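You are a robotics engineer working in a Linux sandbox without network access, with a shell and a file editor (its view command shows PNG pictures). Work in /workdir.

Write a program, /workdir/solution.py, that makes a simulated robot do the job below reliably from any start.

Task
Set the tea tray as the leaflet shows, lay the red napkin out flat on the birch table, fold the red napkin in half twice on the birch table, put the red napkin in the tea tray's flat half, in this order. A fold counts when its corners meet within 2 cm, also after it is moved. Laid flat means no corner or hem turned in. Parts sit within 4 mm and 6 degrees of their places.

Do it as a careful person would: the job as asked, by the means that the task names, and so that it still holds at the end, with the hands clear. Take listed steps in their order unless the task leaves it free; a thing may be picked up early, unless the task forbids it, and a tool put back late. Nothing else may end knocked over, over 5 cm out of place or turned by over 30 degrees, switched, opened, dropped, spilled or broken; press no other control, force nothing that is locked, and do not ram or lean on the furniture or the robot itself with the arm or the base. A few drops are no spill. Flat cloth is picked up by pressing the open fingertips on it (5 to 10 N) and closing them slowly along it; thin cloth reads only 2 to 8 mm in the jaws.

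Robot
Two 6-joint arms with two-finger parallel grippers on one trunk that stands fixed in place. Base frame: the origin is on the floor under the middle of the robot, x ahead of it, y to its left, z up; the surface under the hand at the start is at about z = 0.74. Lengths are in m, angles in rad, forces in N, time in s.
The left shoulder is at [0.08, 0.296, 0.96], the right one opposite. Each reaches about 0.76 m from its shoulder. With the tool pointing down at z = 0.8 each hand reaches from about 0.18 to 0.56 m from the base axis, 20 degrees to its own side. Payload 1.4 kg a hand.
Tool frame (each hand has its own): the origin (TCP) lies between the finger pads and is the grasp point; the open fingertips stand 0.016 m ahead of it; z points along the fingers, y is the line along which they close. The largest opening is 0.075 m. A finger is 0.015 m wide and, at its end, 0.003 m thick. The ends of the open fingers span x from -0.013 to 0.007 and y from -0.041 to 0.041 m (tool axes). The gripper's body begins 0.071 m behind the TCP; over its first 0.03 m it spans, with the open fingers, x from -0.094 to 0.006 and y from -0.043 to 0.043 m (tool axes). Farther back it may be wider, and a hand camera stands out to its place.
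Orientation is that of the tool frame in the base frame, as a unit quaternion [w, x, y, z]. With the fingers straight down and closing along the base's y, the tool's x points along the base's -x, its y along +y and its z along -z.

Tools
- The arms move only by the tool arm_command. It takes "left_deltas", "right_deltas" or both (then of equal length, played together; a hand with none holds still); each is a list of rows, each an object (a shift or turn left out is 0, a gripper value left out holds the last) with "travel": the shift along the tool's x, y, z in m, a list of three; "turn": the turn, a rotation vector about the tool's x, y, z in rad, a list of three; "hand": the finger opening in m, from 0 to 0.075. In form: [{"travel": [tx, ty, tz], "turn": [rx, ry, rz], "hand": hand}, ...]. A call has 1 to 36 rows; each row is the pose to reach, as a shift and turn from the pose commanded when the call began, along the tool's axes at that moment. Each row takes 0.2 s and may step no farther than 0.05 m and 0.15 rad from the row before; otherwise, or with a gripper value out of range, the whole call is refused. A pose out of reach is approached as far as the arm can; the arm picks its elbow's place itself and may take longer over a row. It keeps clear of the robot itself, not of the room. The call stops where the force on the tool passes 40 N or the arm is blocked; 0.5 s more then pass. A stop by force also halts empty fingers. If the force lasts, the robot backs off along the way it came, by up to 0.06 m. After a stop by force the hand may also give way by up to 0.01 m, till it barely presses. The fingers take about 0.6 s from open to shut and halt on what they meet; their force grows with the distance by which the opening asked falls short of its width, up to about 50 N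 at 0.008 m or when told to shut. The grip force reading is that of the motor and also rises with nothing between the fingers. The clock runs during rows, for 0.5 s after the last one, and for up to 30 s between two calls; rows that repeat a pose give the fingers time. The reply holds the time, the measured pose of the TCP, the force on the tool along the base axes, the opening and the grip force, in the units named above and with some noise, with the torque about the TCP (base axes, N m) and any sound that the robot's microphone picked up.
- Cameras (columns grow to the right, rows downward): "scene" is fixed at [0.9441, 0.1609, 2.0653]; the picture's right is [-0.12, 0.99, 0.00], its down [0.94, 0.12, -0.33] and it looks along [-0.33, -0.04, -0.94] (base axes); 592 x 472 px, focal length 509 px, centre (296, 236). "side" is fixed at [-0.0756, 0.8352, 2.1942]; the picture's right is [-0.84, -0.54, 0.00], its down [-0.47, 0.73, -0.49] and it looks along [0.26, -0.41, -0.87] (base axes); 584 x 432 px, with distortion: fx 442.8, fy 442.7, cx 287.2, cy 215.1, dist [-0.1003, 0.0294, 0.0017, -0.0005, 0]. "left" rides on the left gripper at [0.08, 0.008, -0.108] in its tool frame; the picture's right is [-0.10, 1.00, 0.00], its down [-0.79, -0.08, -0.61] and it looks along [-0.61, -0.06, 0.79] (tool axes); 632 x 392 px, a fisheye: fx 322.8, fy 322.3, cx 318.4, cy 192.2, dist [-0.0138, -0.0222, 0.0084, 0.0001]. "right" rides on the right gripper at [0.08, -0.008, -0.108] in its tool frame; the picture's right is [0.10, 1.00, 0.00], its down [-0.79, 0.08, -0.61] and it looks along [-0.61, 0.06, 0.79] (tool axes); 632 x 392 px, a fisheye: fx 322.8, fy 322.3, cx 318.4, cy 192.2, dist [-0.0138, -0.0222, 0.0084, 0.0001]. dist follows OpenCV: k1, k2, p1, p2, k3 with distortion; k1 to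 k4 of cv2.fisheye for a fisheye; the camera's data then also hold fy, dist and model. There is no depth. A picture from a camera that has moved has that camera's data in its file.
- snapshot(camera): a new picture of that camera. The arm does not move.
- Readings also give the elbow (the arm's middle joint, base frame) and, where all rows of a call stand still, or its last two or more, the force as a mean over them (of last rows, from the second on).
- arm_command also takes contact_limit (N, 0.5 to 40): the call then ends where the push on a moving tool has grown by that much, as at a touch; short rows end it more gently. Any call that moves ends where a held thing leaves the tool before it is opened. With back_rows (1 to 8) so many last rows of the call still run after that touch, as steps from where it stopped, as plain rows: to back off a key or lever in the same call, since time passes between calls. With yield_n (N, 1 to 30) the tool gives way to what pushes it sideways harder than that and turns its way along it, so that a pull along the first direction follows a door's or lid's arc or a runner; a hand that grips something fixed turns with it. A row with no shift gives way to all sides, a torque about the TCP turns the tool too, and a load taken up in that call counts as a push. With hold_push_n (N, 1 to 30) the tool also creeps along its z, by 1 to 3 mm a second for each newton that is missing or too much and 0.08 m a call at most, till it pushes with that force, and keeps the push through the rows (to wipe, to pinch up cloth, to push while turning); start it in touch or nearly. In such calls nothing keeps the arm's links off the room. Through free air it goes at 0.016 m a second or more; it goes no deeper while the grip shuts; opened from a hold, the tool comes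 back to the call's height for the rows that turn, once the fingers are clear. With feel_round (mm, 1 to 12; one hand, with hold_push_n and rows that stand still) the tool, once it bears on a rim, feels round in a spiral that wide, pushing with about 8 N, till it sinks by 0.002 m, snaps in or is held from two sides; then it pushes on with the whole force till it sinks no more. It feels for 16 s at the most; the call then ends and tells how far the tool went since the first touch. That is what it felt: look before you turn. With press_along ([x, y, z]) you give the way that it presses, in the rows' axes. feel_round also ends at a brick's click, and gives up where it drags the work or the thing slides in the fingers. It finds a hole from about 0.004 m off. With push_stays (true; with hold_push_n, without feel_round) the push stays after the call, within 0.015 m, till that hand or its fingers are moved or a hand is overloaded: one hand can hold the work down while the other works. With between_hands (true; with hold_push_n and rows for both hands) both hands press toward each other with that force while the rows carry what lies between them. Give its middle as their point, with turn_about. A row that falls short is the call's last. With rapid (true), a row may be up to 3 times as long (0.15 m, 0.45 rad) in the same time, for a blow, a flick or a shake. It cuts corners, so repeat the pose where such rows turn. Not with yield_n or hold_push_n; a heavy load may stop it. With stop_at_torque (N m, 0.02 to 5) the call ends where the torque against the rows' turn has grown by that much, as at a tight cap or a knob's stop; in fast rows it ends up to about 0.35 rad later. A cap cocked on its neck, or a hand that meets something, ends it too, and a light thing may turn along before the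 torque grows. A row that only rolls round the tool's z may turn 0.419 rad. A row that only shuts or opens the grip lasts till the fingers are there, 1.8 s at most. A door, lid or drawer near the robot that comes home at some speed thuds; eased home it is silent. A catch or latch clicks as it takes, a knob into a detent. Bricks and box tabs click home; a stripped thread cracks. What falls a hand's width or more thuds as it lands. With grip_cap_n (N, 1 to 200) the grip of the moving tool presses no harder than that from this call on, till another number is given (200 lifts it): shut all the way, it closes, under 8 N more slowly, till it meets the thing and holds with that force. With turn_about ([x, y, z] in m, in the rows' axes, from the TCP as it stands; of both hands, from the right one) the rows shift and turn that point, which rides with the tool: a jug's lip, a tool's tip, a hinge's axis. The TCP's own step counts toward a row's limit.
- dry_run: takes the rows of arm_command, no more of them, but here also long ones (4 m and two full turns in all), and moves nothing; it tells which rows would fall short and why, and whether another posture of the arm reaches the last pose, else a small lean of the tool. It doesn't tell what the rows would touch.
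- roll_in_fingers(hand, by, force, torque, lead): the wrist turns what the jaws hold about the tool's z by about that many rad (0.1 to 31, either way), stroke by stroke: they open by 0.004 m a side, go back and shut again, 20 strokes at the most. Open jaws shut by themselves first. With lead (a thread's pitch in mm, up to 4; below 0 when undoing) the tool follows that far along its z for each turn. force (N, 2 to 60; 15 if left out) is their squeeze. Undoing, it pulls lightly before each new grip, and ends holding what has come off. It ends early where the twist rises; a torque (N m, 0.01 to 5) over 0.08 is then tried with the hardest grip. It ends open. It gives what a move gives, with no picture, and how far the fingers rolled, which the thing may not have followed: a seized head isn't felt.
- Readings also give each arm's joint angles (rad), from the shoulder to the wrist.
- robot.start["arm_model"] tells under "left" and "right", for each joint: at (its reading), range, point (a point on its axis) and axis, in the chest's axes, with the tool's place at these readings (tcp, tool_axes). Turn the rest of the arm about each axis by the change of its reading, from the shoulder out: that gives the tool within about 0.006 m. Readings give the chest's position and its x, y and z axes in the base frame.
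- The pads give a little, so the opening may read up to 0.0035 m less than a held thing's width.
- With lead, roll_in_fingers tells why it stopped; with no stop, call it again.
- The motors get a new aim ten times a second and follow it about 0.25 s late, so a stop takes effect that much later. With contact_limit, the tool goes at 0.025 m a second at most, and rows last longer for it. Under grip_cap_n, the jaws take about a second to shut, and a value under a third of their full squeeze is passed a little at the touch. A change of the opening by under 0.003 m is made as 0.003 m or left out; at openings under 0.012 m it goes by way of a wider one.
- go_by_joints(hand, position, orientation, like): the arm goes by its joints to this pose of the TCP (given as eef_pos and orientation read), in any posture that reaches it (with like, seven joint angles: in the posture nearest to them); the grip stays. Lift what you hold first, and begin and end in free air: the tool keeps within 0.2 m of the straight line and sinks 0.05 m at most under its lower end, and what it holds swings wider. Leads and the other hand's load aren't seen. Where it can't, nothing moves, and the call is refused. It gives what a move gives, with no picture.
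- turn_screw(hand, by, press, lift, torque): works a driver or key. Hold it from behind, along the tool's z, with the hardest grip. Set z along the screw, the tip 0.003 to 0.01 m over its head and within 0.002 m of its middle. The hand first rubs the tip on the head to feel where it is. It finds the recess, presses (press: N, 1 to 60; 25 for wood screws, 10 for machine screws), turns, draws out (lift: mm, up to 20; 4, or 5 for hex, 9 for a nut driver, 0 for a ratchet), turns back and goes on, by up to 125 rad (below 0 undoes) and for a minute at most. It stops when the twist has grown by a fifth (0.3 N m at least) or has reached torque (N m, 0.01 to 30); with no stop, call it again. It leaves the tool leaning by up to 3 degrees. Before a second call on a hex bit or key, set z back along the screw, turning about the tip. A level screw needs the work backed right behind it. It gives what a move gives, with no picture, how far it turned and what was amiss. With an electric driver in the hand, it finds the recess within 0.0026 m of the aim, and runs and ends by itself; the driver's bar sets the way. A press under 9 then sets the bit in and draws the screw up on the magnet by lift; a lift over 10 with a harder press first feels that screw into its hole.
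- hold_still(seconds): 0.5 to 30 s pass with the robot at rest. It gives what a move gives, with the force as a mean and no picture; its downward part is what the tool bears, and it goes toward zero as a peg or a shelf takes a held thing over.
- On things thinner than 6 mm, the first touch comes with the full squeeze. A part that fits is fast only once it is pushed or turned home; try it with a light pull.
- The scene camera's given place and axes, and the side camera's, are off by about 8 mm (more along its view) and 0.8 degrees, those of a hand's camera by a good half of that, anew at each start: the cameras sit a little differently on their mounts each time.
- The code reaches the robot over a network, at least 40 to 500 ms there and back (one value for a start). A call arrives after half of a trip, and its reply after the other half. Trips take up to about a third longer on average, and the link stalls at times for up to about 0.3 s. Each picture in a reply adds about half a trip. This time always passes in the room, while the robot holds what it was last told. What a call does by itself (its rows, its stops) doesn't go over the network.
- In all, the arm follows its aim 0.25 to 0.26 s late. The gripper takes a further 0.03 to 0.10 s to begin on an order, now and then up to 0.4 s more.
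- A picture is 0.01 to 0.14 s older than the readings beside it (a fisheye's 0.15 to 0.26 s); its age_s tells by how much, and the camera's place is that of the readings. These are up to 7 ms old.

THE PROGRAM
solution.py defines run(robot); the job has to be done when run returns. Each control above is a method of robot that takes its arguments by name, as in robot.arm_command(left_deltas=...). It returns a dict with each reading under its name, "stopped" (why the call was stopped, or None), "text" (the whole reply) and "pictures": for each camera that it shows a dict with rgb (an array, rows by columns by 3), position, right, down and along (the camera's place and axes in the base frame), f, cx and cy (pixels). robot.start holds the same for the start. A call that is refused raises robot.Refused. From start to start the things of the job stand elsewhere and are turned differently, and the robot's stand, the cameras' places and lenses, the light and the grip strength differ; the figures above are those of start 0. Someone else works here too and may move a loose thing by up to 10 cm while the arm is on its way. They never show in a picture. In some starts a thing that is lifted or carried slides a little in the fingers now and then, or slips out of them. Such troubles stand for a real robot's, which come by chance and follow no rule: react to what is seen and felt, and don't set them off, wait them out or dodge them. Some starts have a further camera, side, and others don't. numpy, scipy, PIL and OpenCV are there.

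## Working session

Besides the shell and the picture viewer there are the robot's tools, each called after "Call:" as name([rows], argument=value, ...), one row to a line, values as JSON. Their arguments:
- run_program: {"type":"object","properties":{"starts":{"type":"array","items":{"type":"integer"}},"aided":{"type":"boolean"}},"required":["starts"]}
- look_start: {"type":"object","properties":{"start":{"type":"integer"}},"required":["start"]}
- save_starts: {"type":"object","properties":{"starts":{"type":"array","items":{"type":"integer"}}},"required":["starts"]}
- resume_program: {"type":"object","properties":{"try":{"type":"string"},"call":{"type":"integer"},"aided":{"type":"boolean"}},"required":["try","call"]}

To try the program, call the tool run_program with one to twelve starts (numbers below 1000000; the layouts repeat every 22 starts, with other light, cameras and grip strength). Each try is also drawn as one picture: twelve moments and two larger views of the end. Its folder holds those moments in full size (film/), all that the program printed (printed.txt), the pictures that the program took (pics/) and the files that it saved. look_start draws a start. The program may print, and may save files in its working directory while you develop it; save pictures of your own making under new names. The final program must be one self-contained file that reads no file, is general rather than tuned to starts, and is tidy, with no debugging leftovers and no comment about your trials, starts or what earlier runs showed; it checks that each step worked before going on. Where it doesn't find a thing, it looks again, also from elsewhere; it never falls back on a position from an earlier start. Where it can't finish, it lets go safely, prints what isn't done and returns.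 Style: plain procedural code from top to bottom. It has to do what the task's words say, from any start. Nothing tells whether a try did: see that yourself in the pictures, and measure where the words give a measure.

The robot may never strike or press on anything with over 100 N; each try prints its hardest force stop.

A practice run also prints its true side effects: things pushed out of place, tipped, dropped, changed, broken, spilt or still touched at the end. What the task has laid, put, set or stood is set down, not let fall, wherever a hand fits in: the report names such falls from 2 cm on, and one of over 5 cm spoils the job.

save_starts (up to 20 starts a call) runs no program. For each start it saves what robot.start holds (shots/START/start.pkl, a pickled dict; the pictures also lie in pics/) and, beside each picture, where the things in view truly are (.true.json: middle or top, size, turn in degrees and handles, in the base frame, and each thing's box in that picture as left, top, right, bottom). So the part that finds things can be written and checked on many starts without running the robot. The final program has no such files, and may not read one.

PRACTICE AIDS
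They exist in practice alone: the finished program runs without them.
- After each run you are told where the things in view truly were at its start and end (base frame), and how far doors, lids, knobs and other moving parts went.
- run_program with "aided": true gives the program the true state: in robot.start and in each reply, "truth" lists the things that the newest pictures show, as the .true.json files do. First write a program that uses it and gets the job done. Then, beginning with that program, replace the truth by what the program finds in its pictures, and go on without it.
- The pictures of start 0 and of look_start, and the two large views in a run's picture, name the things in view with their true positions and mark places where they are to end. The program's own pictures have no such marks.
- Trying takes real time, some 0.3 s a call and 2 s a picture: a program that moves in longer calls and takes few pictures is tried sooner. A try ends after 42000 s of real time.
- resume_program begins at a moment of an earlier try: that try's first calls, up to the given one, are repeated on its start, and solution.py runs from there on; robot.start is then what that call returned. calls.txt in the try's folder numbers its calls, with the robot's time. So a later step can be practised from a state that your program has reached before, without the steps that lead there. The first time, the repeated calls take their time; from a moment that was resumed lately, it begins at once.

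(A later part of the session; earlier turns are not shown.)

Call:
run_program(starts=[132,133,135,136,138,139,140,144,145,147,148], aided=true)

```text
start 132: the program ran to its end; ended at 680 s after 435 calls; force stops 0; side effects: none; picture: runs/040_start132/film.png
truly, at the start (base frame, m): wooden tea tray middle [0.516, 0.351, 0.751], turned -86.0 degrees; tea cup middle [0.338, 0.543, 0.784], turned 59.0 degrees; mint tea tin middle [0.294, 0.283, 0.778], turned -112.0 degrees; sugar pot middle [0.341, 0.213, 0.77], turned 107.0 degrees; tea infuser middle [0.315, 0.46, 0.775], turned -90.0 degrees; cup lid middle [0.315, 0.37, 0.763], turned -90.0 degrees; sugar pot lid middle [0.285, 0.121, 0.757], turned -139.0 degrees; red napkin middle [0.42, -0.223, 0.756], its own corners [[0.445, -0.117, 0.765], [0.452, -0.228, 0.741], [0.47, -0.364, 0.75], [0.321, -0.165, 0.741]], 35% lying open; birch table top [0.63, 0.17, 0.74], turned -90.0 degrees; tea tray's flat half top [0.522, 0.274, 0.745], turned -86.0 degrees; drying board middle [0.315, 0.34, 0.744], turned -90.0 degrees
truly, at the end (base frame, m): wooden tea tray middle [0.517, 0.351, 0.751], turned -86.0 degrees; tea cup middle [0.456, 0.45, 0.781], turned 39.0 degrees; mint tea tin middle [0.56, 0.495, 0.775], turned -148.0 degrees; sugar pot middle [0.563, 0.416, 0.767], turned 137.0 degrees; tea infuser middle [0.456, 0.45, 0.8], turned -102.0 degrees; cup lid middle [0.455, 0.449, 0.835], turned -85.0 degrees; sugar pot lid middle [0.563, 0.415, 0.791], turned -61.0 degrees; red napkin middle [0.383, -0.1, 0.744], its own corners [[0.323, 0.018, 0.742], [0.275, -0.244, 0.752], [0.472, -0.147, 0.741], [0.501, 0.061, 0.75]], 66% lying open; birch table top [0.63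, 0.17, 0.74], turned -90.0 degrees; tea tray's flat half top [0.522, 0.274, 0.745], turned -86.0 degrees; moisture meter middle [0.25, -0.617, 0.91], turned 90.0 degrees; copper watering jug middle [0.038, -0.681, 0.962], turned -70.0 degrees; drying board middle [0.315, 0.34, 0.744], turned -90.0 degrees; seedling tray middle [0.52, -0.66, 0.934], turned 90.0 degrees; soaking bowl middle [-0.17, -0.63, 0.928], turned 90.0 degrees

start 133: the program ran to its end; ended at 806 s after 478 calls; force stops 0; side effects: none; picture: runs/040_start133/film.png
truly, at the start (base frame, m): wooden tea tray middle [0.597, 0.328, 0.751], turned -90.0 degrees; tea cup middle [0.407, 0.533, 0.784], turned 14.0 degrees; mint tea tin middle [0.441, 0.246, 0.778], turned -9.0 degrees; sugar pot middle [0.429, 0.168, 0.77], turned 73.0 degrees; tea infuser middle [0.415, 0.41, 0.775], turned -90.0 degrees; cup lid middle [0.415, 0.32, 0.763], turned -90.0 degrees; sugar pot lid middle [0.392, 0.089, 0.757], turned -18.0 degrees; red napkin middle [0.475, -0.276, 0.756], its own corners [[0.496, -0.175, 0.761], [0.502, -0.27, 0.741], [0.552, -0.415, 0.761], [0.412, -0.248, 0.741]], 36% lying open; birch table top [0.73, 0.12, 0.74], turned -90.0 degrees; tea tray's flat half top [0.598, 0.251, 0.745], turned -90.0 degrees; drying board middle [0.415, 0.29, 0.744], turned -90.0 degrees
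truly, at the end (base frame, m): wooden tea tray middle [0.598, 0.328, 0.751], turned -90.0 degrees; tea cup middle [0.544, 0.43, 0.781], turned -4.0 degrees; mint tea tin middle [0.65, 0.467, 0.775], turned 15.0 degrees; sugar pot middle [0.65, 0.389, 0.767], turned 101.0 degrees; tea infuser middle [0.544, 0.43, 0.8], turned -90.0 degrees; cup lid middle [0.544, 0.43, 0.835], turned -78.0 degrees; sugar pot lid middle [0.65, 0.39, 0.791], turned 23.0 degrees; red napkin middle [0.451, -0.127, 0.744], its own corners [[0.366, 0.012, 0.743], [0.415, -0.282, 0.741], [0.603, -0.258, 0.741], [0.536, 0.007, 0.741]], 65% lying open; birch table top [0.73, 0.12, 0.74], turned -90.0 degrees; tea tray's flat half top [0.598, 0.251, 0.745], turned -90.0 degrees; moisture meter middle [0.35, -0.667, 0.91], turned 90.0 degrees; copper watering jug middle [0.138, -0.731, 0.962], turned -70.0 degrees; drying board middle [0.415, 0.29, 0.744], turned -90.0 degrees; soaking bowl middle [-0.07, -0.68, 0.928], turned 90.0 degrees; seed jar lid middle [0.01, -0.85, 0.984], turned 90.0 degrees

start 135: the program ran to its end; ended at 899 s after 471 calls; force stops 0; side effects: none; picture: runs/040_start135/film.png
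truly, at the start (base frame, m): wooden tea tray middle [0.51, 0.28, 0.751], turned -90.0 degrees; tea cup middle [0.337, 0.496, 0.784], turned 13.0 degrees; mint tea tin middle [0.315, 0.234, 0.778], turned -90.0 degrees; sugar pot middle [0.315, 0.154, 0.77], turned -90.0 degrees; tea infuser middle [0.315, 0.41, 0.775], turned -90.0 degrees; cup lid middle [0.35, 0.333, 0.763], turned 3.0 degrees; sugar pot lid middle [0.315, 0.077, 0.757], turned -90.0 degrees; red napkin middle [0.444, -0.316, 0.758], its own corners [[0.508, -0.225, 0.765], [0.483, -0.339, 0.741], [0.423, -0.467, 0.741], [0.383, -0.219, 0.741]], 35% lying open; birch table top [0.63, 0.12, 0.74], turned -90.0 degrees; tea tray's flat half top [0.51, 0.204, 0.745], turned -90.0 degrees; drying board middle [0.315, 0.29, 0.744], turned -90.0 degrees
truly, at the end (base frame, m): wooden tea tray middle [0.51, 0.28, 0.751], turned -90.0 degrees; tea cup middle [0.457, 0.383, 0.781], turned -11.0 degrees; mint tea tin middle [0.562, 0.42, 0.775], turned -34.0 degrees; sugar pot middle [0.563, 0.341, 0.767], turned -57.0 degrees; tea infuser middle [0.456, 0.382, 0.8], turned -101.0 degrees; cup lid middle [0.455, 0.382, 0.835], turned 8.0 degrees; sugar pot lid middle [0.562, 0.341, 0.791], turned -46.0 degrees; red napkin middle [0.485, 0.178, 0.753], its own corners [[0.446, 0.096, 0.794], [0.451, 0.112, 0.762], [0.422, 0.116, 0.755], [0.414, 0.103, 0.769]], 25% lying open; birch table top [0.63, 0.12, 0.74], turned -90.0 degrees; tea tray's flat half top [0.51, 0.203, 0.745], turned -90.0 degrees; moisture meter middle [0.25, -0.667, 0.91], turned 90.0 degrees; drying board middle [0.315, 0.29, 0.744], turned -90.0 degrees; copper watering jug middle [0.038, -0.731, 0.962], turned -70.0 degrees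; seedling tray middle [0.52, -0.71, 0.934], turned 90.0 degrees

start 136: the program ran to its end; ended at 714 s after 318 calls; force stops 0; side effects: desk board on the floor; desk infuser on the floor; desk lid on the floor; picture: runs/040_start136/film.png
truly, at the start (base frame, m): wooden tea tray middle [0.618, 0.302, 0.751], turned -90.0 degrees; tea cup middle [0.437, 0.5, 0.784], turned 177.0 degrees; mint tea tin middle [0.363, 0.216, 0.776], turned -172.0 degrees; sugar pot middle [0.448, 0.142, 0.77], turned 151.0 degrees; tea infuser middle [0.427, 0.395, 0.775], turned 178.0 degrees; cup lid middle [0.415, 0.32, 0.763], turned -90.0 degrees; sugar pot lid middle [0.39, 0.051, 0.757], turned -122.0 degrees; red napkin middle [0.541, -0.257, 0.759], its own corners [[0.582, -0.157, 0.756], [0.591, -0.281, 0.741], [0.547, -0.412, 0.741], [0.438, -0.172, 0.741]], 37% lying open; birch table top [0.73, 0.12, 0.74], turned -90.0 degrees; tea tray's flat half top [0.618, 0.226, 0.745], turned -90.0 degrees; drying board middle [0.415, 0.29, 0.744], turned -90.0 degrees
truly, at the end (base frame, m): wooden tea tray middle [0.484, 0.165, 0.751], turned -71.0 degrees; tea cup middle [0.079, 0.444, 0.028], turned -87.0 degrees; mint tea tin middle [0.666, 0.442, 0.77], turned -145.0 degrees; sugar pot middle [0.335, 0.378, 0.021], turned 6.0 degrees; tea infuser middle [-0.625, 0.148, 0.027], turned -54.0 degrees; cup lid middle [0.378, 0.41, 0.015], turned 81.0 degrees; sugar pot lid middle [0.211, -0.002, 0.055], turned -3.0 degrees; red napkin middle [0.513, -0.144, 0.749], its own corners [[0.601, -0.155, 0.741], [0.629, -0.22, 0.742], [0.431, -0.296, 0.743], [0.385, -0.026, 0.741]], 61% lying open; birch table top [0.73, 0.12, 0.74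], turned -90.0 degrees; tea tray's flat half top [0.509, 0.093, 0.745], turned -71.0 degrees; moisture meter middle [0.35, -0.667, 0.91], turned 90.0 degrees; copper watering jug middle [0.138, -0.731, 0.962], turned -70.0 degrees; soaking bowl middle [-0.07, -0.68, 0.928], turned 90.0 degrees; seed jar lid middle [0.01, -0.85, 0.984], turned 90.0 degrees

start 138: the program ran to its end; ended at 698 s after 437 calls; force stops 0; side effects: none; picture: runs/040_start138/film.png
truly, at the start (base frame, m): wooden tea tray middle [0.61, 0.33, 0.751], turned -90.0 degrees; tea cup middle [0.418, 0.569, 0.784], turned 83.0 degrees; mint tea tin middle [0.469, 0.303, 0.775], turned 174.0 degrees; sugar pot middle [0.415, 0.204, 0.77], turned -90.0 degrees; tea infuser middle [0.383, 0.462, 0.775], turned -169.0 degrees; cup lid middle [0.362, 0.288, 0.76], turned -29.0 degrees; sugar pot lid middle [0.367, 0.085, 0.754], turned -91.0 degrees; red napkin middle [0.483, -0.253, 0.759], its own corners [[0.546, -0.15, 0.754], [0.513, -0.265, 0.741], [0.499, -0.401, 0.766], [0.389, -0.182, 0.741]], 32% lying open; birch table top [0.73, 0.17, 0.74], turned -90.0 degrees; tea tray's flat half top [0.61, 0.254, 0.745], turned -90.0 degrees; drying board middle [0.415, 0.34, 0.744], turned -90.0 degrees
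truly, at the end (base frame, m): wooden tea tray middle [0.61, 0.33, 0.751], turned -90.0 degrees; tea cup middle [0.557, 0.434, 0.781], turned 60.0 degrees; mint tea tin middle [0.662, 0.469, 0.775], turned -171.0 degrees; sugar pot middle [0.662, 0.39, 0.767], turned -67.0 degrees; tea infuser middle [0.557, 0.434, 0.8], turned 179.0 degrees; cup lid middle [0.558, 0.434, 0.835], turned 20.0 degrees; sugar pot lid middle [0.663, 0.39, 0.791], turned -126.0 degrees; red napkin middle [0.478, -0.096, 0.748], its own corners [[0.521, 0.014, 0.741], [0.421, 0.035, 0.758], [0.392, -0.237, 0.779], [0.584, -0.224, 0.745]], 54% lying open; birch table top [0.73, 0.17, 0.74], turned -90.0 degrees; tea tray's flat half top [0.61, 0.254, 0.745], turned -90.0 degrees; moisture meter middle [0.35, -0.617, 0.91], turned 90.0 degrees; copper watering jug middle [0.138, -0.681, 0.962], turned -70.0 degrees; drying board middle [0.415, 0.34, 0.744], turned -90.0 degrees; soaking bowl middle [-0.07, -0.63, 0.928], turned 90.0 degrees; seed jar lid middle [0.01, -0.8, 0.984], turned 90.0 degrees; seed jar middle [0.01, -0.8, 0.944], turned 90.0 degrees

start 139: the program ran to its end; ended at 967 s after 547 calls; force stops 0; side effects: none; picture: runs/040_start139/film.png
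truly, at the start (base frame, m): wooden tea tray middle [0.664, 0.275, 0.751], turned -96.0 degrees; tea cup middle [0.444, 0.467, 0.784], turned -176.0 degrees; mint tea tin middle [0.41, 0.175, 0.775], turned -36.0 degrees; sugar pot middle [0.465, 0.104, 0.77], turned -90.0 degrees; tea infuser middle [0.406, 0.366, 0.771], turned 122.0 degrees; cup lid middle [0.468, 0.256, 0.763], turned -102.0 degrees; sugar pot lid middle [0.448, -0.021, 0.754], turned 94.0 degrees; red napkin middle [0.521, -0.326, 0.76], its own corners [[0.564, -0.22, 0.749], [0.545, -0.319, 0.741], [0.542, -0.467, 0.778], [0.465, -0.266, 0.741]], 32% lying open; birch table top [0.78, 0.07, 0.74], turned -90.0 degrees; tea tray's flat half top [0.656, 0.199, 0.745], turned -96.0 degrees; drying board middle [0.465, 0.24, 0.744], turned -90.0 degrees
truly, at the end (base frame, m): wooden tea tray middle [0.665, 0.276, 0.751], turned -96.0 degrees; tea cup middle [0.624, 0.385, 0.781], turned 169.0 degrees; mint tea tin middle [0.733, 0.41, 0.775], turned -81.0 degrees; sugar pot middle [0.725, 0.332, 0.767], turned -63.0 degrees; tea infuser middle [0.625, 0.384, 0.8], turned 122.0 degrees; cup lid middle [0.624, 0.384, 0.835], turned -87.0 degrees; sugar pot lid middle [0.726, 0.333, 0.791], turned -179.0 degrees; red napkin middle [0.55, -0.092, 0.743], its own corners [[0.46, -0.247, 0.741], [0.522, -0.241, 0.753], [0.715, -0.009, 0.743], [0.698, -0.038, 0.742]], 53% lying open; birch table top [0.78, 0.07, 0.74], turned -90.0 degrees; tea tray's flat half top [0.657, 0.2, 0.745], turned -96.0 degrees; moisture meter middle [0.4, -0.717, 0.91], turned 90.0 degrees; copper watering jug middle [0.188, -0.781, 0.962], turned -70.0 degrees; soaking bowl middle [-0.02, -0.73, 0.928], turned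 90.0 degrees; drying board middle [0.465, 0.24, 0.744], turned -90.0 degrees

start 140: the program ran to its end; ended at 673 s after 427 calls; force stops 0; side effects: none; picture: runs/040_start140/film.png
truly, at the start (base frame, m): wooden tea tray middle [0.56, 0.23, 0.751], turned -90.0 degrees; tea cup middle [0.343, 0.505, 0.781], turned -78.0 degrees; mint tea tin middle [0.381, 0.192, 0.778], turned 75.0 degrees; sugar pot middle [0.308, 0.122, 0.766], turned 0.0 degrees; tea infuser middle [0.395, 0.366, 0.775], turned -42.0 degrees; cup lid middle [0.365, 0.27, 0.763], turned -90.0 degrees; sugar pot lid middle [0.365, 0.027, 0.757], turned -90.0 degrees; red napkin middle [0.475, -0.334, 0.758], its own corners [[0.541, -0.241, 0.759], [0.506, -0.34, 0.74], [0.488, -0.467, 0.741], [0.382, -0.24, 0.741]], 34% lying open; birch table top [0.68, 0.07, 0.74], turned -90.0 degrees; tea tray's flat half top [0.56, 0.154, 0.745], turned -90.0 degrees; drying board middle [0.365, 0.24, 0.744], turned -90.0 degrees
truly, at the end (base frame, m): wooden tea tray middle [0.56, 0.23, 0.751], turned -90.0 degrees; tea cup middle [0.507, 0.333, 0.781], turned -108.0 degrees; mint tea tin middle [0.611, 0.369, 0.775], turned 107.0 degrees; sugar pot middle [0.611, 0.29, 0.767], turned 79.0 degrees; tea infuser middle [0.506, 0.333, 0.8], turned -49.0 degrees; cup lid middle [0.505, 0.333, 0.835], turned -80.0 degrees; sugar pot lid middle [0.611, 0.29, 0.791], turned -50.0 degrees; red napkin middle [0.404, -0.212, 0.75], its own corners [[0.402, -0.261, 0.758], [0.471, -0.246, 0.761], [0.562, -0.107, 0.745], [0.316, -0.102, 0.741]], 40% lying open; birch table top [0.68, 0.07, 0.74], turned -90.0 degrees; tea tray's flat half top [0.56, 0.153, 0.745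], turned -90.0 degrees; moisture meter middle [0.3, -0.717, 0.91], turned 90.0 degrees; copper watering jug middle [0.088, -0.781, 0.962], turned -70.0 degrees; drying board middle [0.365, 0.24, 0.744], turned -90.0 degrees

start 144: the program ran to its end; ended at 712 s after 442 calls; force stops 0; side effects: none; picture: runs/040_start144/film.png
truly, at the start (base frame, m): wooden tea tray middle [0.563, 0.294, 0.751], turned -92.0 degrees; tea cup middle [0.417, 0.553, 0.781], turned -53.0 degrees; mint tea tin middle [0.342, 0.226, 0.778], turned -7.0 degrees; sugar pot middle [0.313, 0.157, 0.767], turned -17.0 degrees; tea infuser middle [0.391, 0.425, 0.775], turned 56.0 degrees; cup lid middle [0.365, 0.32, 0.763], turned -90.0 degrees; sugar pot lid middle [0.315, 0.083, 0.754], turned 167.0 degrees; red napkin middle [0.453, -0.322, 0.757], its own corners [[0.495, -0.206, 0.766], [0.474, -0.309, 0.741], [0.489, -0.489, 0.741], [0.329, -0.26, 0.741]], 38% lying open; birch table top [0.68, 0.12, 0.74], turned -90.0 degrees; tea tray's flat half top [0.56, 0.218, 0.745], turned -92.0 degrees; drying board middle [0.365, 0.29, 0.744], turned -90.0 degrees
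truly, at the end (base frame, m): wooden tea tray middle [0.563, 0.294, 0.751], turned -92.0 degrees; tea cup middle [0.514, 0.399, 0.781], turned -76.0 degrees; mint tea tin middle [0.621, 0.431, 0.775], turned 50.0 degrees; sugar pot middle [0.617, 0.353, 0.767], turned 65.0 degrees; tea infuser middle [0.513, 0.399, 0.8], turned 46.0 degrees; cup lid middle [0.513, 0.398, 0.835], turned -82.0 degrees; sugar pot lid middle [0.617, 0.353, 0.791], turned -161.0 degrees; red napkin middle [0.369, -0.151, 0.747], its own corners [[0.315, -0.325, 0.744], [0.398, -0.208, 0.74], [0.29, 0.021, 0.754], [0.543, -0.12, 0.754]], 49% lying open; birch table top [0.68, 0.12, 0.74], turned -90.0 degrees; tea tray's flat half top [0.561, 0.218, 0.745], turned -92.0 degrees; moisture meter middle [0.3, -0.667, 0.91], turned 90.0 degrees; copper watering jug middle [0.088, -0.731, 0.962], turned -70.0 degrees; drying board middle [0.365, 0.29, 0.744], turned -90.0 degrees; soaking bowl middle [-0.12, -0.68, 0.928], turned 90.0 degrees; seedling tray middle [0.57, -0.71, 0.934], turned 90.0 degrees

start 145: the program ran to its end; ended at 794 s after 433 calls; force stops 0; side effects: none; picture: runs/040_start145/film.png
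truly, at the start (base frame, m): wooden tea tray middle [0.569, 0.284, 0.751], turned -89.0 degrees; tea cup middle [0.348, 0.529, 0.784], turned -12.0 degrees; mint tea tin middle [0.327, 0.224, 0.778], turned -50.0 degrees; sugar pot middle [0.365, 0.154, 0.77], turned -90.0 degrees; tea infuser middle [0.397, 0.416, 0.775], turned -113.0 degrees; cup lid middle [0.375, 0.31, 0.763], turned 5.0 degrees; sugar pot lid middle [0.365, 0.077, 0.757], turned -90.0 degrees; red napkin middle [0.477, -0.283, 0.757], its own corners [[0.556, -0.195, 0.752], [0.523, -0.302, 0.741], [0.476, -0.438, 0.761], [0.379, -0.205, 0.741]], 37% lying open; birch table top [0.68, 0.12, 0.74], turned -90.0 degrees; tea tray's flat half top [0.569, 0.207, 0.745], turned -89.0 degrees; drying board middle [0.365, 0.29, 0.744], turned -90.0 degrees
truly, at the end (base frame, m): wooden tea tray middle [0.569, 0.284, 0.751], turned -89.0 degrees; tea cup middle [0.515, 0.387, 0.781], turned -40.0 degrees; mint tea tin middle [0.621, 0.425, 0.775], turned 8.0 degrees; tea infuser middle [0.515, 0.387, 0.8], turned -122.0 degrees; cup lid middle [0.513, 0.386, 0.835], turned 14.0 degrees; sugar pot lid middle [0.622, 0.345, 0.791], turned -50.0 degrees; red napkin middle [0.459, -0.152, 0.756], its own corners [[0.516, -0.162, 0.741], [0.48, -0.222, 0.748], [0.27, -0.166, 0.769], [0.454, -0.142, 0.741]], 33% lying open; birch table top [0.68, 0.12, 0.74], turned -90.0 degrees; tea tray's flat half top [0.57, 0.207, 0.745], turned -89.0 degrees; moisture meter middle [0.3, -0.667, 0.91], turned 90.0 degrees; copper watering jug middle [0.088, -0.731, 0.962], turned -70.0 degrees; drying board middle [0.365, 0.29, 0.744], turned -90.0 degrees; soaking bowl middle [-0.12, -0.68, 0.928], turned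 90.0 degrees; seedling tray middle [0.57, -0.71, 0.934], turned 90.0 degrees

start 147: the program ran to its end; ended at 733 s after 389 calls; force stops 0; side effects: none; picture: runs/040_start147/film.png
truly, at the start (base frame, m): wooden tea tray middle [0.521, 0.302, 0.751], turned -89.0 degrees; tea cup middle [0.311, 0.53, 0.784], turned -168.0 degrees; mint tea tin middle [0.315, 0.234, 0.778], turned -90.0 degrees; sugar pot middle [0.315, 0.154, 0.77], turned -90.0 degrees; tea infuser middle [0.28, 0.407, 0.775], turned -38.0 degrees; cup lid middle [0.279, 0.306, 0.763], turned -10.0 degrees; sugar pot lid middle [0.315, 0.077, 0.757], turned -90.0 degrees; red napkin middle [0.459, -0.304, 0.758], its own corners [[0.457, -0.2, 0.761], [0.507, -0.289, 0.741], [0.546, -0.42, 0.741], [0.343, -0.276, 0.741]], 34% lying open; birch table top [0.63, 0.12, 0.74], turned -90.0 degrees; tea tray's flat half top [0.523, 0.226, 0.745], turned -89.0 degrees; drying board middle [0.315, 0.29, 0.744], turned -90.0 degrees
truly, at the end (base frame, m): wooden tea tray middle [0.521, 0.302, 0.751], turned -89.0 degrees; tea cup middle [0.466, 0.405, 0.781], turned 165.0 degrees; mint tea tin middle [0.571, 0.443, 0.775], turned -31.0 degrees; sugar pot middle [0.573, 0.365, 0.767], turned -47.0 degrees; tea infuser middle [0.466, 0.405, 0.8], turned -3.0 degrees; cup lid middle [0.466, 0.405, 0.835], turned -58.0 degrees; sugar pot lid middle [0.574, 0.365, 0.791], turned -43.0 degrees; red napkin middle [0.413, -0.15, 0.752], its own corners [[0.381, -0.002, 0.741], [0.506, -0.128, 0.741], [0.528, -0.173, 0.754], [0.291, -0.26, 0.741]], 47% lying open; birch table top [0.63, 0.12, 0.74], turned -90.0 degrees; tea tray's flat half top [0.523, 0.226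, 0.745], turned -89.0 degrees; moisture meter middle [0.25, -0.667, 0.91], turned 90.0 degrees; drying board middle [0.315, 0.29, 0.744], turned -90.0 degrees; copper watering jug middle [0.038, -0.731, 0.962], turned -70.0 degrees; seedling tray middle [0.52, -0.71, 0.934], turned 90.0 degrees

start 148: the program ran to its end; ended at 543 s after 366 calls; force stops 0; side effects: none; picture: runs/040_start148/film.png
truly, at the start (base frame, m): wooden tea tray middle [0.567, 0.345, 0.751], turned -92.0 degrees; tea cup middle [0.346, 0.582, 0.784], turned 22.0 degrees; mint tea tin middle [0.389, 0.28, 0.778], turned -134.0 degrees; sugar pot middle [0.404, 0.207, 0.77], turned -3.0 degrees; tea infuser middle [0.309, 0.482, 0.772], turned 103.0 degrees; cup lid middle [0.335, 0.383, 0.763], turned -16.0 degrees; sugar pot lid middle [0.365, 0.127, 0.757], turned -90.0 degrees; red napkin middle [0.479, -0.256, 0.761], its own corners [[0.551, -0.165, 0.753], [0.498, -0.248, 0.741], [0.519, -0.4, 0.768], [0.386, -0.196, 0.741]], 32% lying open; birch table top [0.68, 0.17, 0.74], turned -90.0 degrees; tea tray's flat half top [0.565, 0.269, 0.745], turned -92.0 degrees; drying board middle [0.365, 0.34, 0.744], turned -90.0 degrees
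truly, at the end (base frame, m): wooden tea tray middle [0.568, 0.345, 0.751], turned -92.0 degrees; tea cup middle [0.518, 0.452, 0.781], turned -5.0 degrees; mint tea tin middle [0.625, 0.483, 0.775], turned -113.0 degrees; sugar pot middle [0.623, 0.404, 0.767], turned 22.0 degrees; tea infuser middle [0.519, 0.452, 0.8], turned 55.0 degrees; cup lid middle [0.519, 0.452, 0.835], turned -15.0 degrees; sugar pot lid middle [0.624, 0.403, 0.791], turned -50.0 degrees; red napkin middle [0.419, -0.082, 0.745], its own corners [[0.491, 0.112, 0.741], [0.587, -0.184, 0.741], [0.291, -0.261, 0.747], [0.384, -0.01, 0.741]], 71% lying open; birch table top [0.68, 0.17, 0.74], turned -90.0 degrees; tea tray's flat half top [0.565, 0.269, 0.745], turned -92.0 degrees; moisture meter middle [0.3, -0.617, 0.91], turned 90.0 degrees; drying board middle [0.365, 0.353, 0.744], turned -90.0 degrees; press base middle [0.545, 0.17, 0.506], turned -90.0 degrees; cover blotter middle [0.542, -0.114, 0.49], turned -90.0 degrees; vent card middle [0.624, -0.114, 0.49], turned -90.0 degrees
```

```bash
cd /workdir; cut -c1-190 runs/040_start136/dbg.txt | grep -v "^ *sunk\|^  look\|^ *-\?[0-9]" | head -70
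```

```text
table [ 0.739   0.1213 -0.0117] 0.88125
board [ 0.4271  0.2958 -0.0166] 0.8068181818181818
tray [ 0.6297  0.3025 -0.0125] 1.0
calibration [0.97 0.35 0.77 0.85 0.7  0.6  0.69 0.85 0.87 0.84 0.7  0.97 0.89 0.73 0.95 0.78] {'table': array([ 0.7377,  0.1169, -0.0106]), 'board': array([ 0.4237,  0.2907, -0.011 ]), 'tray
== mint tea tin 72.4
  plan mint tea tin [0.91 1.  ] [ 45. -59.]
    loose [0.3726 0.2155 0.7742] 17.2 0.72 ([0.363, 0.216, 0.776], 17)
  plan mint tea tin [0.91 1.  ] [ 45. -60.]
    loose [0.3728 0.2146 0.7741] 16.5 0.82 ([0.363, 0.216, 0.776], 17)
    loose [0.3736 0.2147 0.7741] 16.9 0.7 ([0.363, 0.216, 0.776], 17)
  gripped 0.0479 ([0.364, 0.217, 0.776], 15)
    held [28.7  1.  35.4] [-41.4   0.4] 0.65 0.34
    held [15.8 -0.  33.9] [-39.5   0.6] 0.67 0.37
  over [11.8  1.3 47.4] 2.9 ([0.676, 0.442, 0.812], 2)
    held [ 7.8 -0.2 29.3] [-36.9   0.6] 0.62 0.38
  over [-2.   3.2 28.5] 2.4 ([0.661, 0.443, 0.785], 3)
    held [ 7.8  0.3 29.2] [-36.8   0.7] 0.6 0.59
  over [11.   1.2 27.9] 2.4 ([0.673, 0.441, 0.785], 4)
    held [ 7.3  0.  28.4] [-36.7   0.7] 0.61 0.58
  over [12.5  1.8 28.4] 3.6 ([0.674, 0.441, 0.784], 5)
    held [ 7.7  0.2 26.5] [-36.3   1.2] 0.65 0.41
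  over [ 7.2  1.7 18.4] 2.9 ([0.671, 0.442, 0.775], 1)
    held [ 2.1 -0.9 29. ] [-35.8   1. ] 0.5 0.35
  over [ 9.2  0.6 19.1] 0.4 ([0.666, 0.441, 0.775], 0)
  !! 81 176.8 stopped in row 5 (left hand): th (contact)
    held [-0.  -1.3 26.8] [-34.9   1.3] 0.6 0.25
  over [13.6  1.5 21.4] 2.8 ([0.669, 0.442, 0.775], 0)
  aside 0.19 [0.413 0.231 0.748]
  !! 86 187.9 ['heard: thud, thud, thud, thud']
  tray moved? [ 0.5322  0.1938 -0.2252] [ 0.6274  0.3005 -0.0056] 0.16738197424892703
    held [ 8.7 -0.3 32.6] [-36.5   1.3] 0.38 0.19
  !! 91 195.9 stopped in row 4 (left hand): th (contact)
== mint tea tin 202.5
  plan mint tea tin [1. 1.] [ 45. -11.]
  tray moved? [ 0.5257  0.1925 -0.2589] [ 0.6274  0.3005 -0.0056] 0.16793893129770993
    loose [0.4086 0.2423 0.7768] 0.2 0.63 ([0.395, 0.242, 0.775], 0)
  plan mint tea tin [1. 1.] [45. -9.]
  tray moved? [ 0.5271  0.1923 -0.27  ] [ 0.6274  0.3005 -0.0056] 0.15
    loose [0.4097 0.2421 0.7753] 0.3 0.64 ([0.395, 0.242, 0.775], 0)
  tray moved? [ 0.6257  0.2319 -0.025 ] [ 0.6274  0.3005 -0.0056] 0.1921182266009852
    loose [0.4111 0.2426 0.7741] 0.4 0.73 ([0.395, 0.242, 0.775], 0)
  gripped 0.0479 ([0.395, 0.242, 0.775], 0)
  tray moved? [ 0.5353  0.1939 -0.1898] [ 0.6274  0.3005 -0.0056] 0.20833333333333334
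    held [26.2  0.1 36.3] [-40.5  -0. ] 0.71 0.69
  tray moved? [0.7191 0.2981 0.1976] [ 0.6274  0.3005 -0.0056] 0.10471204188481675
    held [26.1 -0.4 36.2] [-40.4  -0.1] 0.82 0.83
  over [ 0.9  2.3 39. ] 1.0 ([0.668, 0.443, 0.813], 1)
  tray moved? [ 0.681   0.3044 -0.1328] [ 0.6274  0.3005 -0.0056] 0.10714285714285714
    held [26.3 -0.2 36.5] [-40.4  -0.1] 0.81 0.73
  over [-2.1  1.9 24.1] 0.3 ([0.665, 0.446, 0.799], 0)
  tray moved? [ 0.6781  0.3011 -0.1277] [ 0.6274  0.3005 -0.0056] 0.09137055837563451
    held [26.4 -0.4 36.5] [-40.4  -0.2] 0.75 0.77
  over [ 0.1 -0.3 14.2] 0.3 ([0.667, 0.444, 0.789], 0)
  tray moved? [ 0.6596  0.2342 -0.2015] [ 0.6274  0.3005 -0.0056] 0.15168539325842698
    held [25.9 -0.2 36.2] [-40.4  -0.2] 0.74 0.77
  over [ 0.2 -0.5 -1.4] 0.4 ([0.667, 0.443, 0.773], 1)
  tray moved? [0.7274 0.2882 0.3006] [ 0.6274  0.3005 -0.0056] 0.14594594594594595
    seated? [-0.  -0.5 -1. ] 3.9 0.64 ([0.666, 0.442, 0.77], 0)
  SET ([0.666, 0.442, 0.77], 0)
== sugar pot 286.6
  plan sugar pot [1.   0.22] [ 35. -22.]
  tray moved? [0.7006 0.1867 0.2597] [ 0.6274  0.3005 -0.0056] 0.21455938697318008
== sugar pot 296.9
  tray moved? [ 0.5258  0.1991 -0.2481] [ 0.6274  0.3005 -0.0056] 0.17553191489361702
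  tray moved? [0.6401 0.2762 0.2132] [ 0.6274  0.3005 -0.0056] 0.13934426229508196
  tray moved? [0.6944 0.2113 0.2811] [ 0.6274  0.3005 -0.0056] 0.16733067729083664
  tray moved? [ 0.6877  0.3166 -0.3167] [ 0.6274  0.3005 -0.0056] 0.12446351931330472
== sugar pot 336.9
  tray moved? [ 0.5246  0.2023 -0.2483] [ 0.6271  0.2998 -0.0055] 0.17318435754189945
  tray moved? [0.6388 0.2758 0.2168] [ 0.627   0.2997 -0.0053] 0.13008130081300814
```

View /workdir/runs/040_start136/film.png

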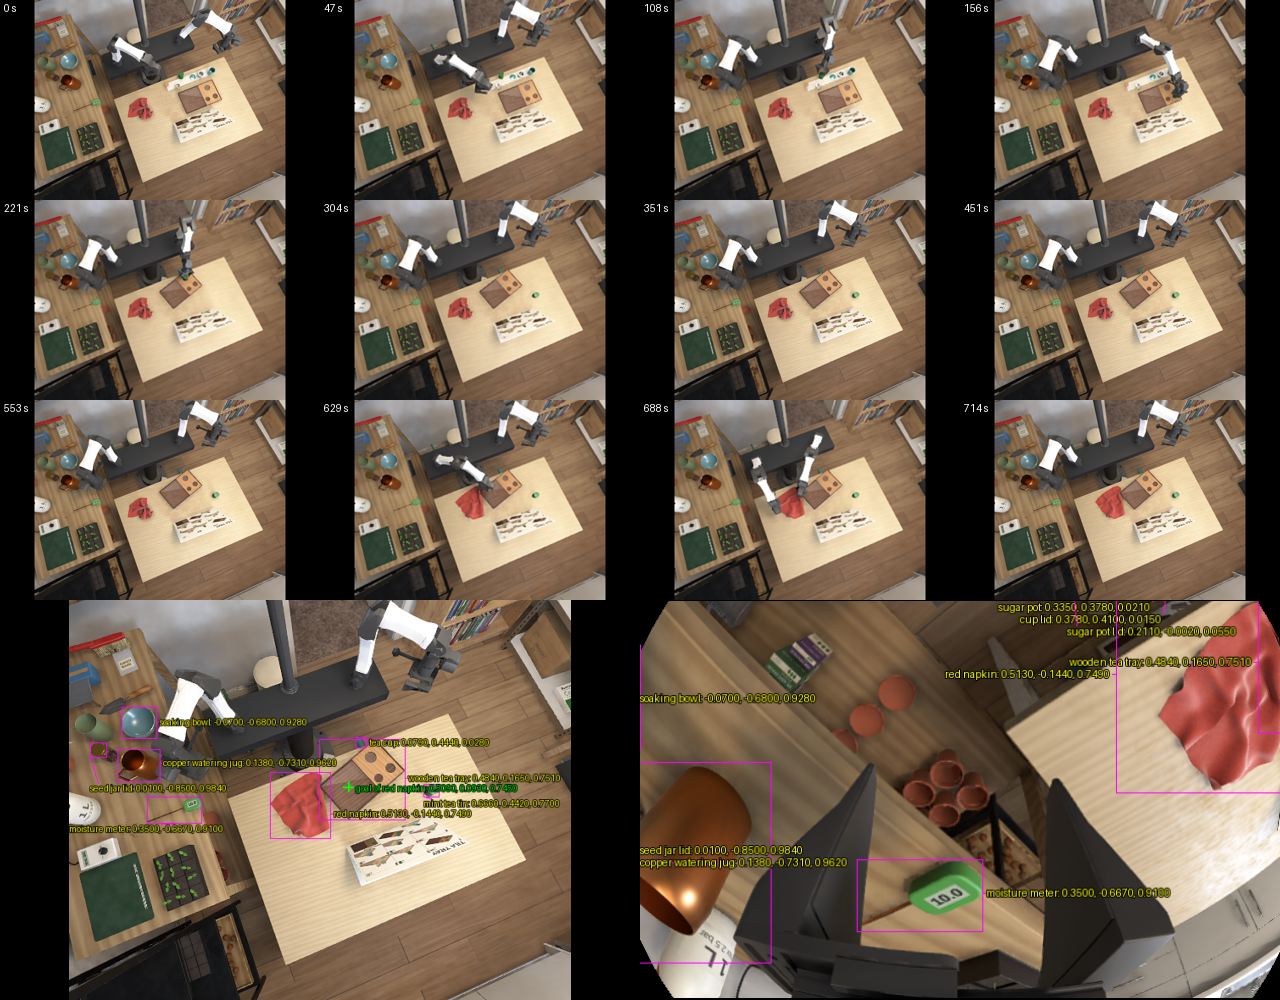

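```bash
cd /workdir && sed -n '248,322p;346,424p;455,566p' src/d_parts.py
```

```text
def see_loose(w, view, name, within):
    """Find a loose part again near its last place. True if it is there."""
    shifts = grid((within, 0.0012), (within, 0.0012), (0, 1))
    frames = np.vstack([free_poses(w, name, w["parts"][name][:2, 3] + shifts[:, :2]), near_poses(w["parts"][name], shifts)])
    frame, share = best_pose(w, name, [view], frames, expected=w["parts"][name])
    if share > 0.35:
        w["parts"][name] = frame
        print("    loose", np.round(apply(frame, UP * height(name) / 2), 4), round(np.arccos(frame[2, 2]) / DEG, 1), round(share, 2), truth(w, name))  #DBG
    return share > 0.35


def see_held(w, view):
    """Find how the part in a hand sits between its fingers; it counts as unmoved unless another pose fits much better."""
    hand = view["name"]
    name, held = w["held"][hand]
    tip = hand_pose(w, hand)
    if PARTS[name]["grip"][0] == widest(name)[0]:
        view = dict(view, free=free_area(w, view, fingers=False))
    short = height(name) - PARTS[name]["grip"][1] < 0.02
    shifts = grid((0.009, 0.0012), (0.001, 0.001), (0.009, 0.0012)) @ tip[:3, :3].T
    turns = grid((6 * DEG * short, 6 * DEG), (21 * DEG, 1.5 * DEG), (0, 1))
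    frames = np.vstack([near_poses(tip @ pose(UP * 0.01, rot(turn)) @ pose(UP * -0.01) @ held, shifts) for turn in turns])
    sigma = (0.002, 0.0007, 0.002, (2 if short else 0.5) * DEG, 3 * DEG)
    frame, share = best_pose(w, name, [view], frames, sigma, tip @ held)
    unmoved, old_share = fit_part(w, name, [view], tip @ held, (0.0005, 0.0005, 0.0005, 0.2 * DEG, 0.4 * DEG))
    w["parts"][name] = frame if share > max(0.35, old_share + 0.12) else unmoved
    w["held"][hand] = name, inverse(tip) @ w["parts"][name]
    print("    held", np.round(w["held"][hand][1][:3, 3] * 1000, 1), np.round(w["held"][hand][1][:2, 2] / DEG, 1), round(share, 2), round(old_share, 2))  #DBG


def goal_of(w, name):
    """Where a part belongs, and how deep it goes in."""
    if name in RECESSES:
        return on_table(w["places"]["tray"]) @ pose(RECESSES[name][:2] + (TRAY_FLOOR,)), TRAY_INSERT - TRAY_FLOOR
    below, sinks = PARTS[name]["on"], PARTS[name]["sinks"]
    return pose(apply(w["parts"][below], UP * (height(below) - sinks))), sinks


def see_seated(w, view, name):
    """Find a part that was let go at its place. True if it sits there; if it is perched, its pose is noted."""
    goal, _ = goal_of(w, name)
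    middle, tilts = pose(UP * height(name) / 2), grid((20 * DEG, 4 * DEG), (20 * DEG, 4 * DEG))
    shifts = grid((0.006, 0.0015), (0.006, 0.0015), (0.006, 0.002)) + 0.004 * UP
    frames = np.vstack([near_poses(nudged(goal @ middle, np.r_[0, 0, 0, tilt]) @ inverse(middle), shifts)
                        for tilt in tilts[np.linalg.norm(tilts, axis=1) < 21 * DEG]])
    frame, share = best_pose(w, name, [view], frames, expected=goal)
    if share < 0.3:
        del w["parts"][name]
        return False
    off = (frame @ middle - goal @ middle)[:3, 3]
    print("    seated?", np.round(off * 1000, 1), round(np.arccos(frame[2, 2]) / DEG, 1), round(share, 2), truth(w, name))  #DBG
    seated = np.linalg.norm(off[:2]) < 0.004 and off[2] < 0.0035 and frame[2, 2] > np.cos(6.5 * DEG)
    w["parts"][name] = goal if seated else frame
    return seated


# ---------------------------------------------------------------- planning grasps

PLATE = (0.178, 0.8, 0.895)                # the robot's own plate: front, underside, top
TRAVEL_Z = 0.89


def hand_points(width):
    """Points on the fingers, the gripper's body, its camera and the wrist, in the tool frame."""
    camera = box_corners((0.074, 0.102), (-0.023, 0.023), (-0.104, -0.132))
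    stalk = box_corners((0.0, 0.08), (-0.012, 0.012), (-0.11, -0.13))
    wrist = box_corners((-0.08, -0.005), (-0.035, 0.035), (-0.1, -0.2))
    shares = np.linspace(0, 0.5, 3)[:, None, None, None]
    points = np.vstack([(solid[:, None] * shares + solid[None] * (1 - shares)).reshape(-1, 3)
                        for solid in hand_solids(width) + [camera, stalk, wrist]])
    return np.unique(points.round(4), axis=0)


def facing(frame, azimuth):
    """A round part's pose, turned about its own axis so that its x axis points toward `azimuth`."""
    side = unit(np.cross(frame[:3, 2], (np.cos(azimuth), np.sin(azimuth), 0)))
    return pose(frame[:3, 3], np.c_[np.cross(side, frame[:3, 2]), side, frame[:3, 2]])


def grip_of(name, lean):
    """The tool's pose in a part's frame when it holds the part at this lean."""
    axes = tool(0, lean)
    on_axis = np.array([0.0005 + 0.003 * np.clip(lean / (35 * DEG), -1, 1), 0, TIP - 0.004 * abs(np.sin(lean))])
    lowest = max((x - on_axis[0]) * np.sin(lean) for x in (-0.006, 0.007)) + (TIP - on_axis[2]) * np.cos(lean)
    return pose(UP * (PARTS[name]["grip"][1] + lowest) - axes @ on_axis, axes)


def wide_for(name):
    return min(OPEN, 2 * PARTS[name]["grip"][0] + 0.02)


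def rise_for(name):
    """How far the hand goes up from a part for its fingers to be well clear of it."""
    return height(name) - PARTS[name]["grip"][1] + 0.02


def best_azimuth(w, hand, name, frame, grip, rise, but):
    """The side from which to hold a part at `frame`, and a mark for it: below 0 it can't be done."""
    radial = np.arctan2(*(frame[:3, 3] - w["arms"][hand]["base"])[1::-1])
    points, best = hand_points(wide_for(name)), (-np.inf, 0.0)
    for turn in np.array([0, 15, -15, 30, -30, 45, -45, 60, -60, 75, -75, 90, -90]) * DEG:
        targets = [facing(frame, radial + turn) @ pose(UP * up) @ grip for up in (0, rise)]
        room = min(joint_room(w, hand, target) for target in targets)
        swept = np.vstack([apply(target, points) for target in targets])
        gap = min(clearance(w, swept, but), plate_clearance(swept))
        mark = min(1.0, room / 0.15, (gap - 0.002) / 0.009) - 0.12 * abs(turn)
        best = max(best, (mark, radial + turn))
        if best[0] >= 1 - 0.12 * abs(turn):
            break
    return best


def stack_of(name):
    """A part and those that it comes to lie on."""
    return [name] + (stack_of(PARTS[name]["on"]) if "on" in PARTS[name] else [])


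def plan_move(w, hand, name):
    """The lean and azimuth with which a part is best taken: so that it can be set in its place, if that can be."""
    plans, (goal, depth) = [], goal_of(w, name)
    for lean in np.arange(-40, 56, 5) * DEG:
        grip = grip_of(name, lean)
        taking, azimuth = best_azimuth(w, hand, name, w["parts"][name], grip, rise_for(name), [name])
        setting = best_azimuth(w, hand, name, goal, grip, depth + 0.02, stack_of(name))[0] if lean >= 0 else -1
        mark = taking + 0.5 * min(setting, 0.7) * (setting > 0.15) + 0.1 * setting * (setting > 0.7)
        plans.append((mark - 0.2 * abs(lean - 15 * DEG), lean, azimuth, taking, setting))
    print("  plan", name, np.round(max(plans)[3:], 2), np.round(np.array(max(plans)[1:3]) / DEG))  #DBG
    return max(plans)[1:3]


def low_route(w, hand, target):
    """Poses that carry the held part to the tool pose `target`: round or over the others, and no higher than needed."""
    name, held = w["held"][hand]
    body = np.vstack([radius * spokes(12) + UP * z for radius, foot, top in PARTS[name]["drums"] for z in (foot, top)])
    points, here, routes = np.vstack([hand_points(opening(w, hand)), apply(held, body)]), aim(w, hand), []
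    for *detour, early in grid((0.08, 0.08), (0.08, 0.08), (0, 1), (1, 1)):
        route = [pose(between(here, target, share)[:3, 3] + np.sin(share * np.pi) * np.array(detour),
                      between(here, target, share + early * share * (1 - share))[:3, :3]) for share in np.linspace(0, 1, 21)]
        levels = np.full(len(route), min(here[2, 3], target[2, 3]))
        for index, step in enumerate(route):
            while clearance(w, apply(step, points) + UP * (levels[index] - step[2, 3]), [name]) < 0.012:
                levels[index] += 0.006
        levels = np.max([np.pad(levels, 1)[first:first + len(route)] for first in range(3)], 0)
        route = [shifted(step, UP * (level - step[2, 3])) for step, level in zip(route, levels)]
        room = min(min(joint_room(w, hand, step), 10 * plate_clearance(apply(step, points))) for step in route[2:-2:2])
        cost = np.mean(levels) + 0.08 * np.linalg.norm(detour) + 0.002 * abs(early) + 2 * max(0, 0.05 - room)
        routes.append((cost, route + [target]))
    return min(routes, key=lambda entry: entry[0])[1]


# ---------------------------------------------------------------- setting the tray

def pick(w, hand, name):
    """Take a loose part and lift it a little. True if it is in the hand."""
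    def above(gap):
        return facing(w["parts"][name], azimuth) @ pose(UP * gap) @ grip_of(name, lean)

    lean, azimuth = plan_move(w, hand, name)
    if not (travel(w, hand, above(rise_for(name) + 0.015), grip=OPEN) and see_loose(w, look(w, hand), name, 0.02)):
        return False
    lean, azimuth = plan_move(w, hand, name)
    come_down(w, hand, above(rise_for(name) - 0.004), grip=wide_for(name))
    for gap in (0.009, 0):
        if not (see_loose(w, look(w, hand), name, 0.01) and sink_to(w, hand, above(gap), contact_limit=15)):
            move(w, hand, above(rise_for(name)), speed=0.08)
            return False
    set_grip(w, hand, 0, grip_cap_n=30)
    w["held"][hand] = name, inverse(grip_of(name, lean))
    print("  gripped", opening(w, hand), truth(w, name))  #DBG
    if holds(w, hand):
        move(w, hand, shifted(hand_pose(w, hand), 0.02 * UP), speed=0.06)
        come_to_rest(w)
    if not holds(w, hand):
        let_go(w, hand)
        return False
    see_held(w, look(w, hand))
    return True


def put_aside(w, hand):
    """Stand the held part on a free spot of the drying board, from where it can be taken anew."""
    name, held = w["held"][hand]
    spots = apply(on_table(w["places"]["board"]), grid((0.01, 0.01), (BOARD[1] - 0.03, 0.02), (0, 1)) + UP * BOARD_TOP)
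    choices = []
    for spot in spots:
        gap = clearance(w, spot + (widest(name)[0] + 0.015) * spokes(16) + 0.015 * UP, [name])
        if gap > 0:
            mark, azimuth = best_azimuth(w, hand, name, pose(spot), inverse(held), rise_for(name), [name])
            distance = np.linalg.norm(spot - w["parts"][name][:3, 3])
            choices.append((mark + 20 * gap - distance, facing(pose(spot), azimuth)))
    frame = max(choices, key=lambda choice: choice[0])[1]
    print("  aside", np.round(max(c[0] for c in choices), 2), np.round(frame[:3, 3], 3))  #DBG
    move(w, hand, *low_route(w, hand, shifted(frame, 0.02 * UP) @ inverse(held)), speed=0.12)
    come_to_rest(w)
    see_held(w, look(w, hand))
    sink_to(w, hand, shifted(frame, 0.009 * UP) @ inverse(w["held"][hand][1]), contact_limit=10)
    move(w, hand, shifted(frame, -0.002 * UP) @ inverse(w["held"][hand][1]), speed=0.02, contact_limit=6)
    let_go(w, hand)
    w["parts"][name] = frame


def seat(w, hand, azimuth):
    """Line the held part up over its place and lower it in. True if it has gone all the way down."""
    name = w["held"][hand][0]

    def offset():
        see_held(w, look(w, hand))
        print("  over", np.round((w["parts"][name][:3, 3] - goal_of(w, name)[0][:3, 3]) * 1000, 1), round(np.arccos(w["parts"][name][2, 2]) / DEG, 1), truth(w, name))  #DBG
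        return w["parts"][name][:3, 3] - goal_of(w, name)[0][:3, 3]

    off = offset()
    for gap, leeway in ((0.012, 0), (0.005, 0.001), (0.005, 0.001), (0.005, 0.0014), (0.005, 0.002)):
        goal, depth = goal_of(w, name)
        come_down(w, hand, shifted(facing(goal, azimuth), UP * (depth + gap)) @ inverse(w["held"][hand][1]))
        if not holds(w, hand):
            return False
        off = offset()
        if np.linalg.norm(off[:2]) < leeway:
            break
    for level in (depth - 0.006, -0.002)[int(depth < 0.015):]:
        move(w, hand, shifted(aim(w, hand), UP * (level - off[2])), speed=0.02, contact_limit=10)
        come_to_rest(w)
        off = offset()
        if not holds(w, hand) or off[2] > max(level, 0) + 0.0035:
            return False
    return True


def place(w, hand):
    """Set the held part in its place, or back on the board if it can't be done with this grip. True if it is set."""
    name, (goal, depth) = w["held"][hand][0], goal_of(w, w["held"][hand][0])
    for _ in range(3):
        held = w["held"][hand][1]
        mark, azimuth = best_azimuth(w, hand, name, goal, inverse(held), depth + 0.02, stack_of(name))
        if mark < 0.05 or abs(held[1, 2]) > np.sin(5 * DEG) or held[0, 2] > np.sin(12 * DEG):
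            break
        move(w, hand, *low_route(w, hand, shifted(facing(goal, azimuth), UP * (depth + 0.026)) @ inverse(held)), speed=0.12)
        come_to_rest(w)
        if holds(w, hand) and seat(w, hand, azimuth):
            let_go(w, hand)
            return see_seated(w, look(w, hand), name)
        if not holds(w, hand):
            break
        move(w, hand, shifted(aim(w, hand), UP * (goal[2, 3] + depth + 0.02 - w["parts"][name][2, 3])), speed=0.06)
    if holds(w, hand):
        put_aside(w, hand)
    else:
        let_go(w, hand)
        del w["parts"][name]
    return False


def survey(w):
    """Look over the board and the tray, and find the loose parts anew."""
    park(w, ["left"])
    views, targets = [take(w, w["fixed"][0])], calibration_poses(w)["left"]
    for target in targets[:3] + targets[4:6]:
        travel(w, "left", target)
        views.append(look(w, "left"))
    find_parts(w, views)


def set_tray(w, views):
    """Set the parts in the leaflet's order."""
```

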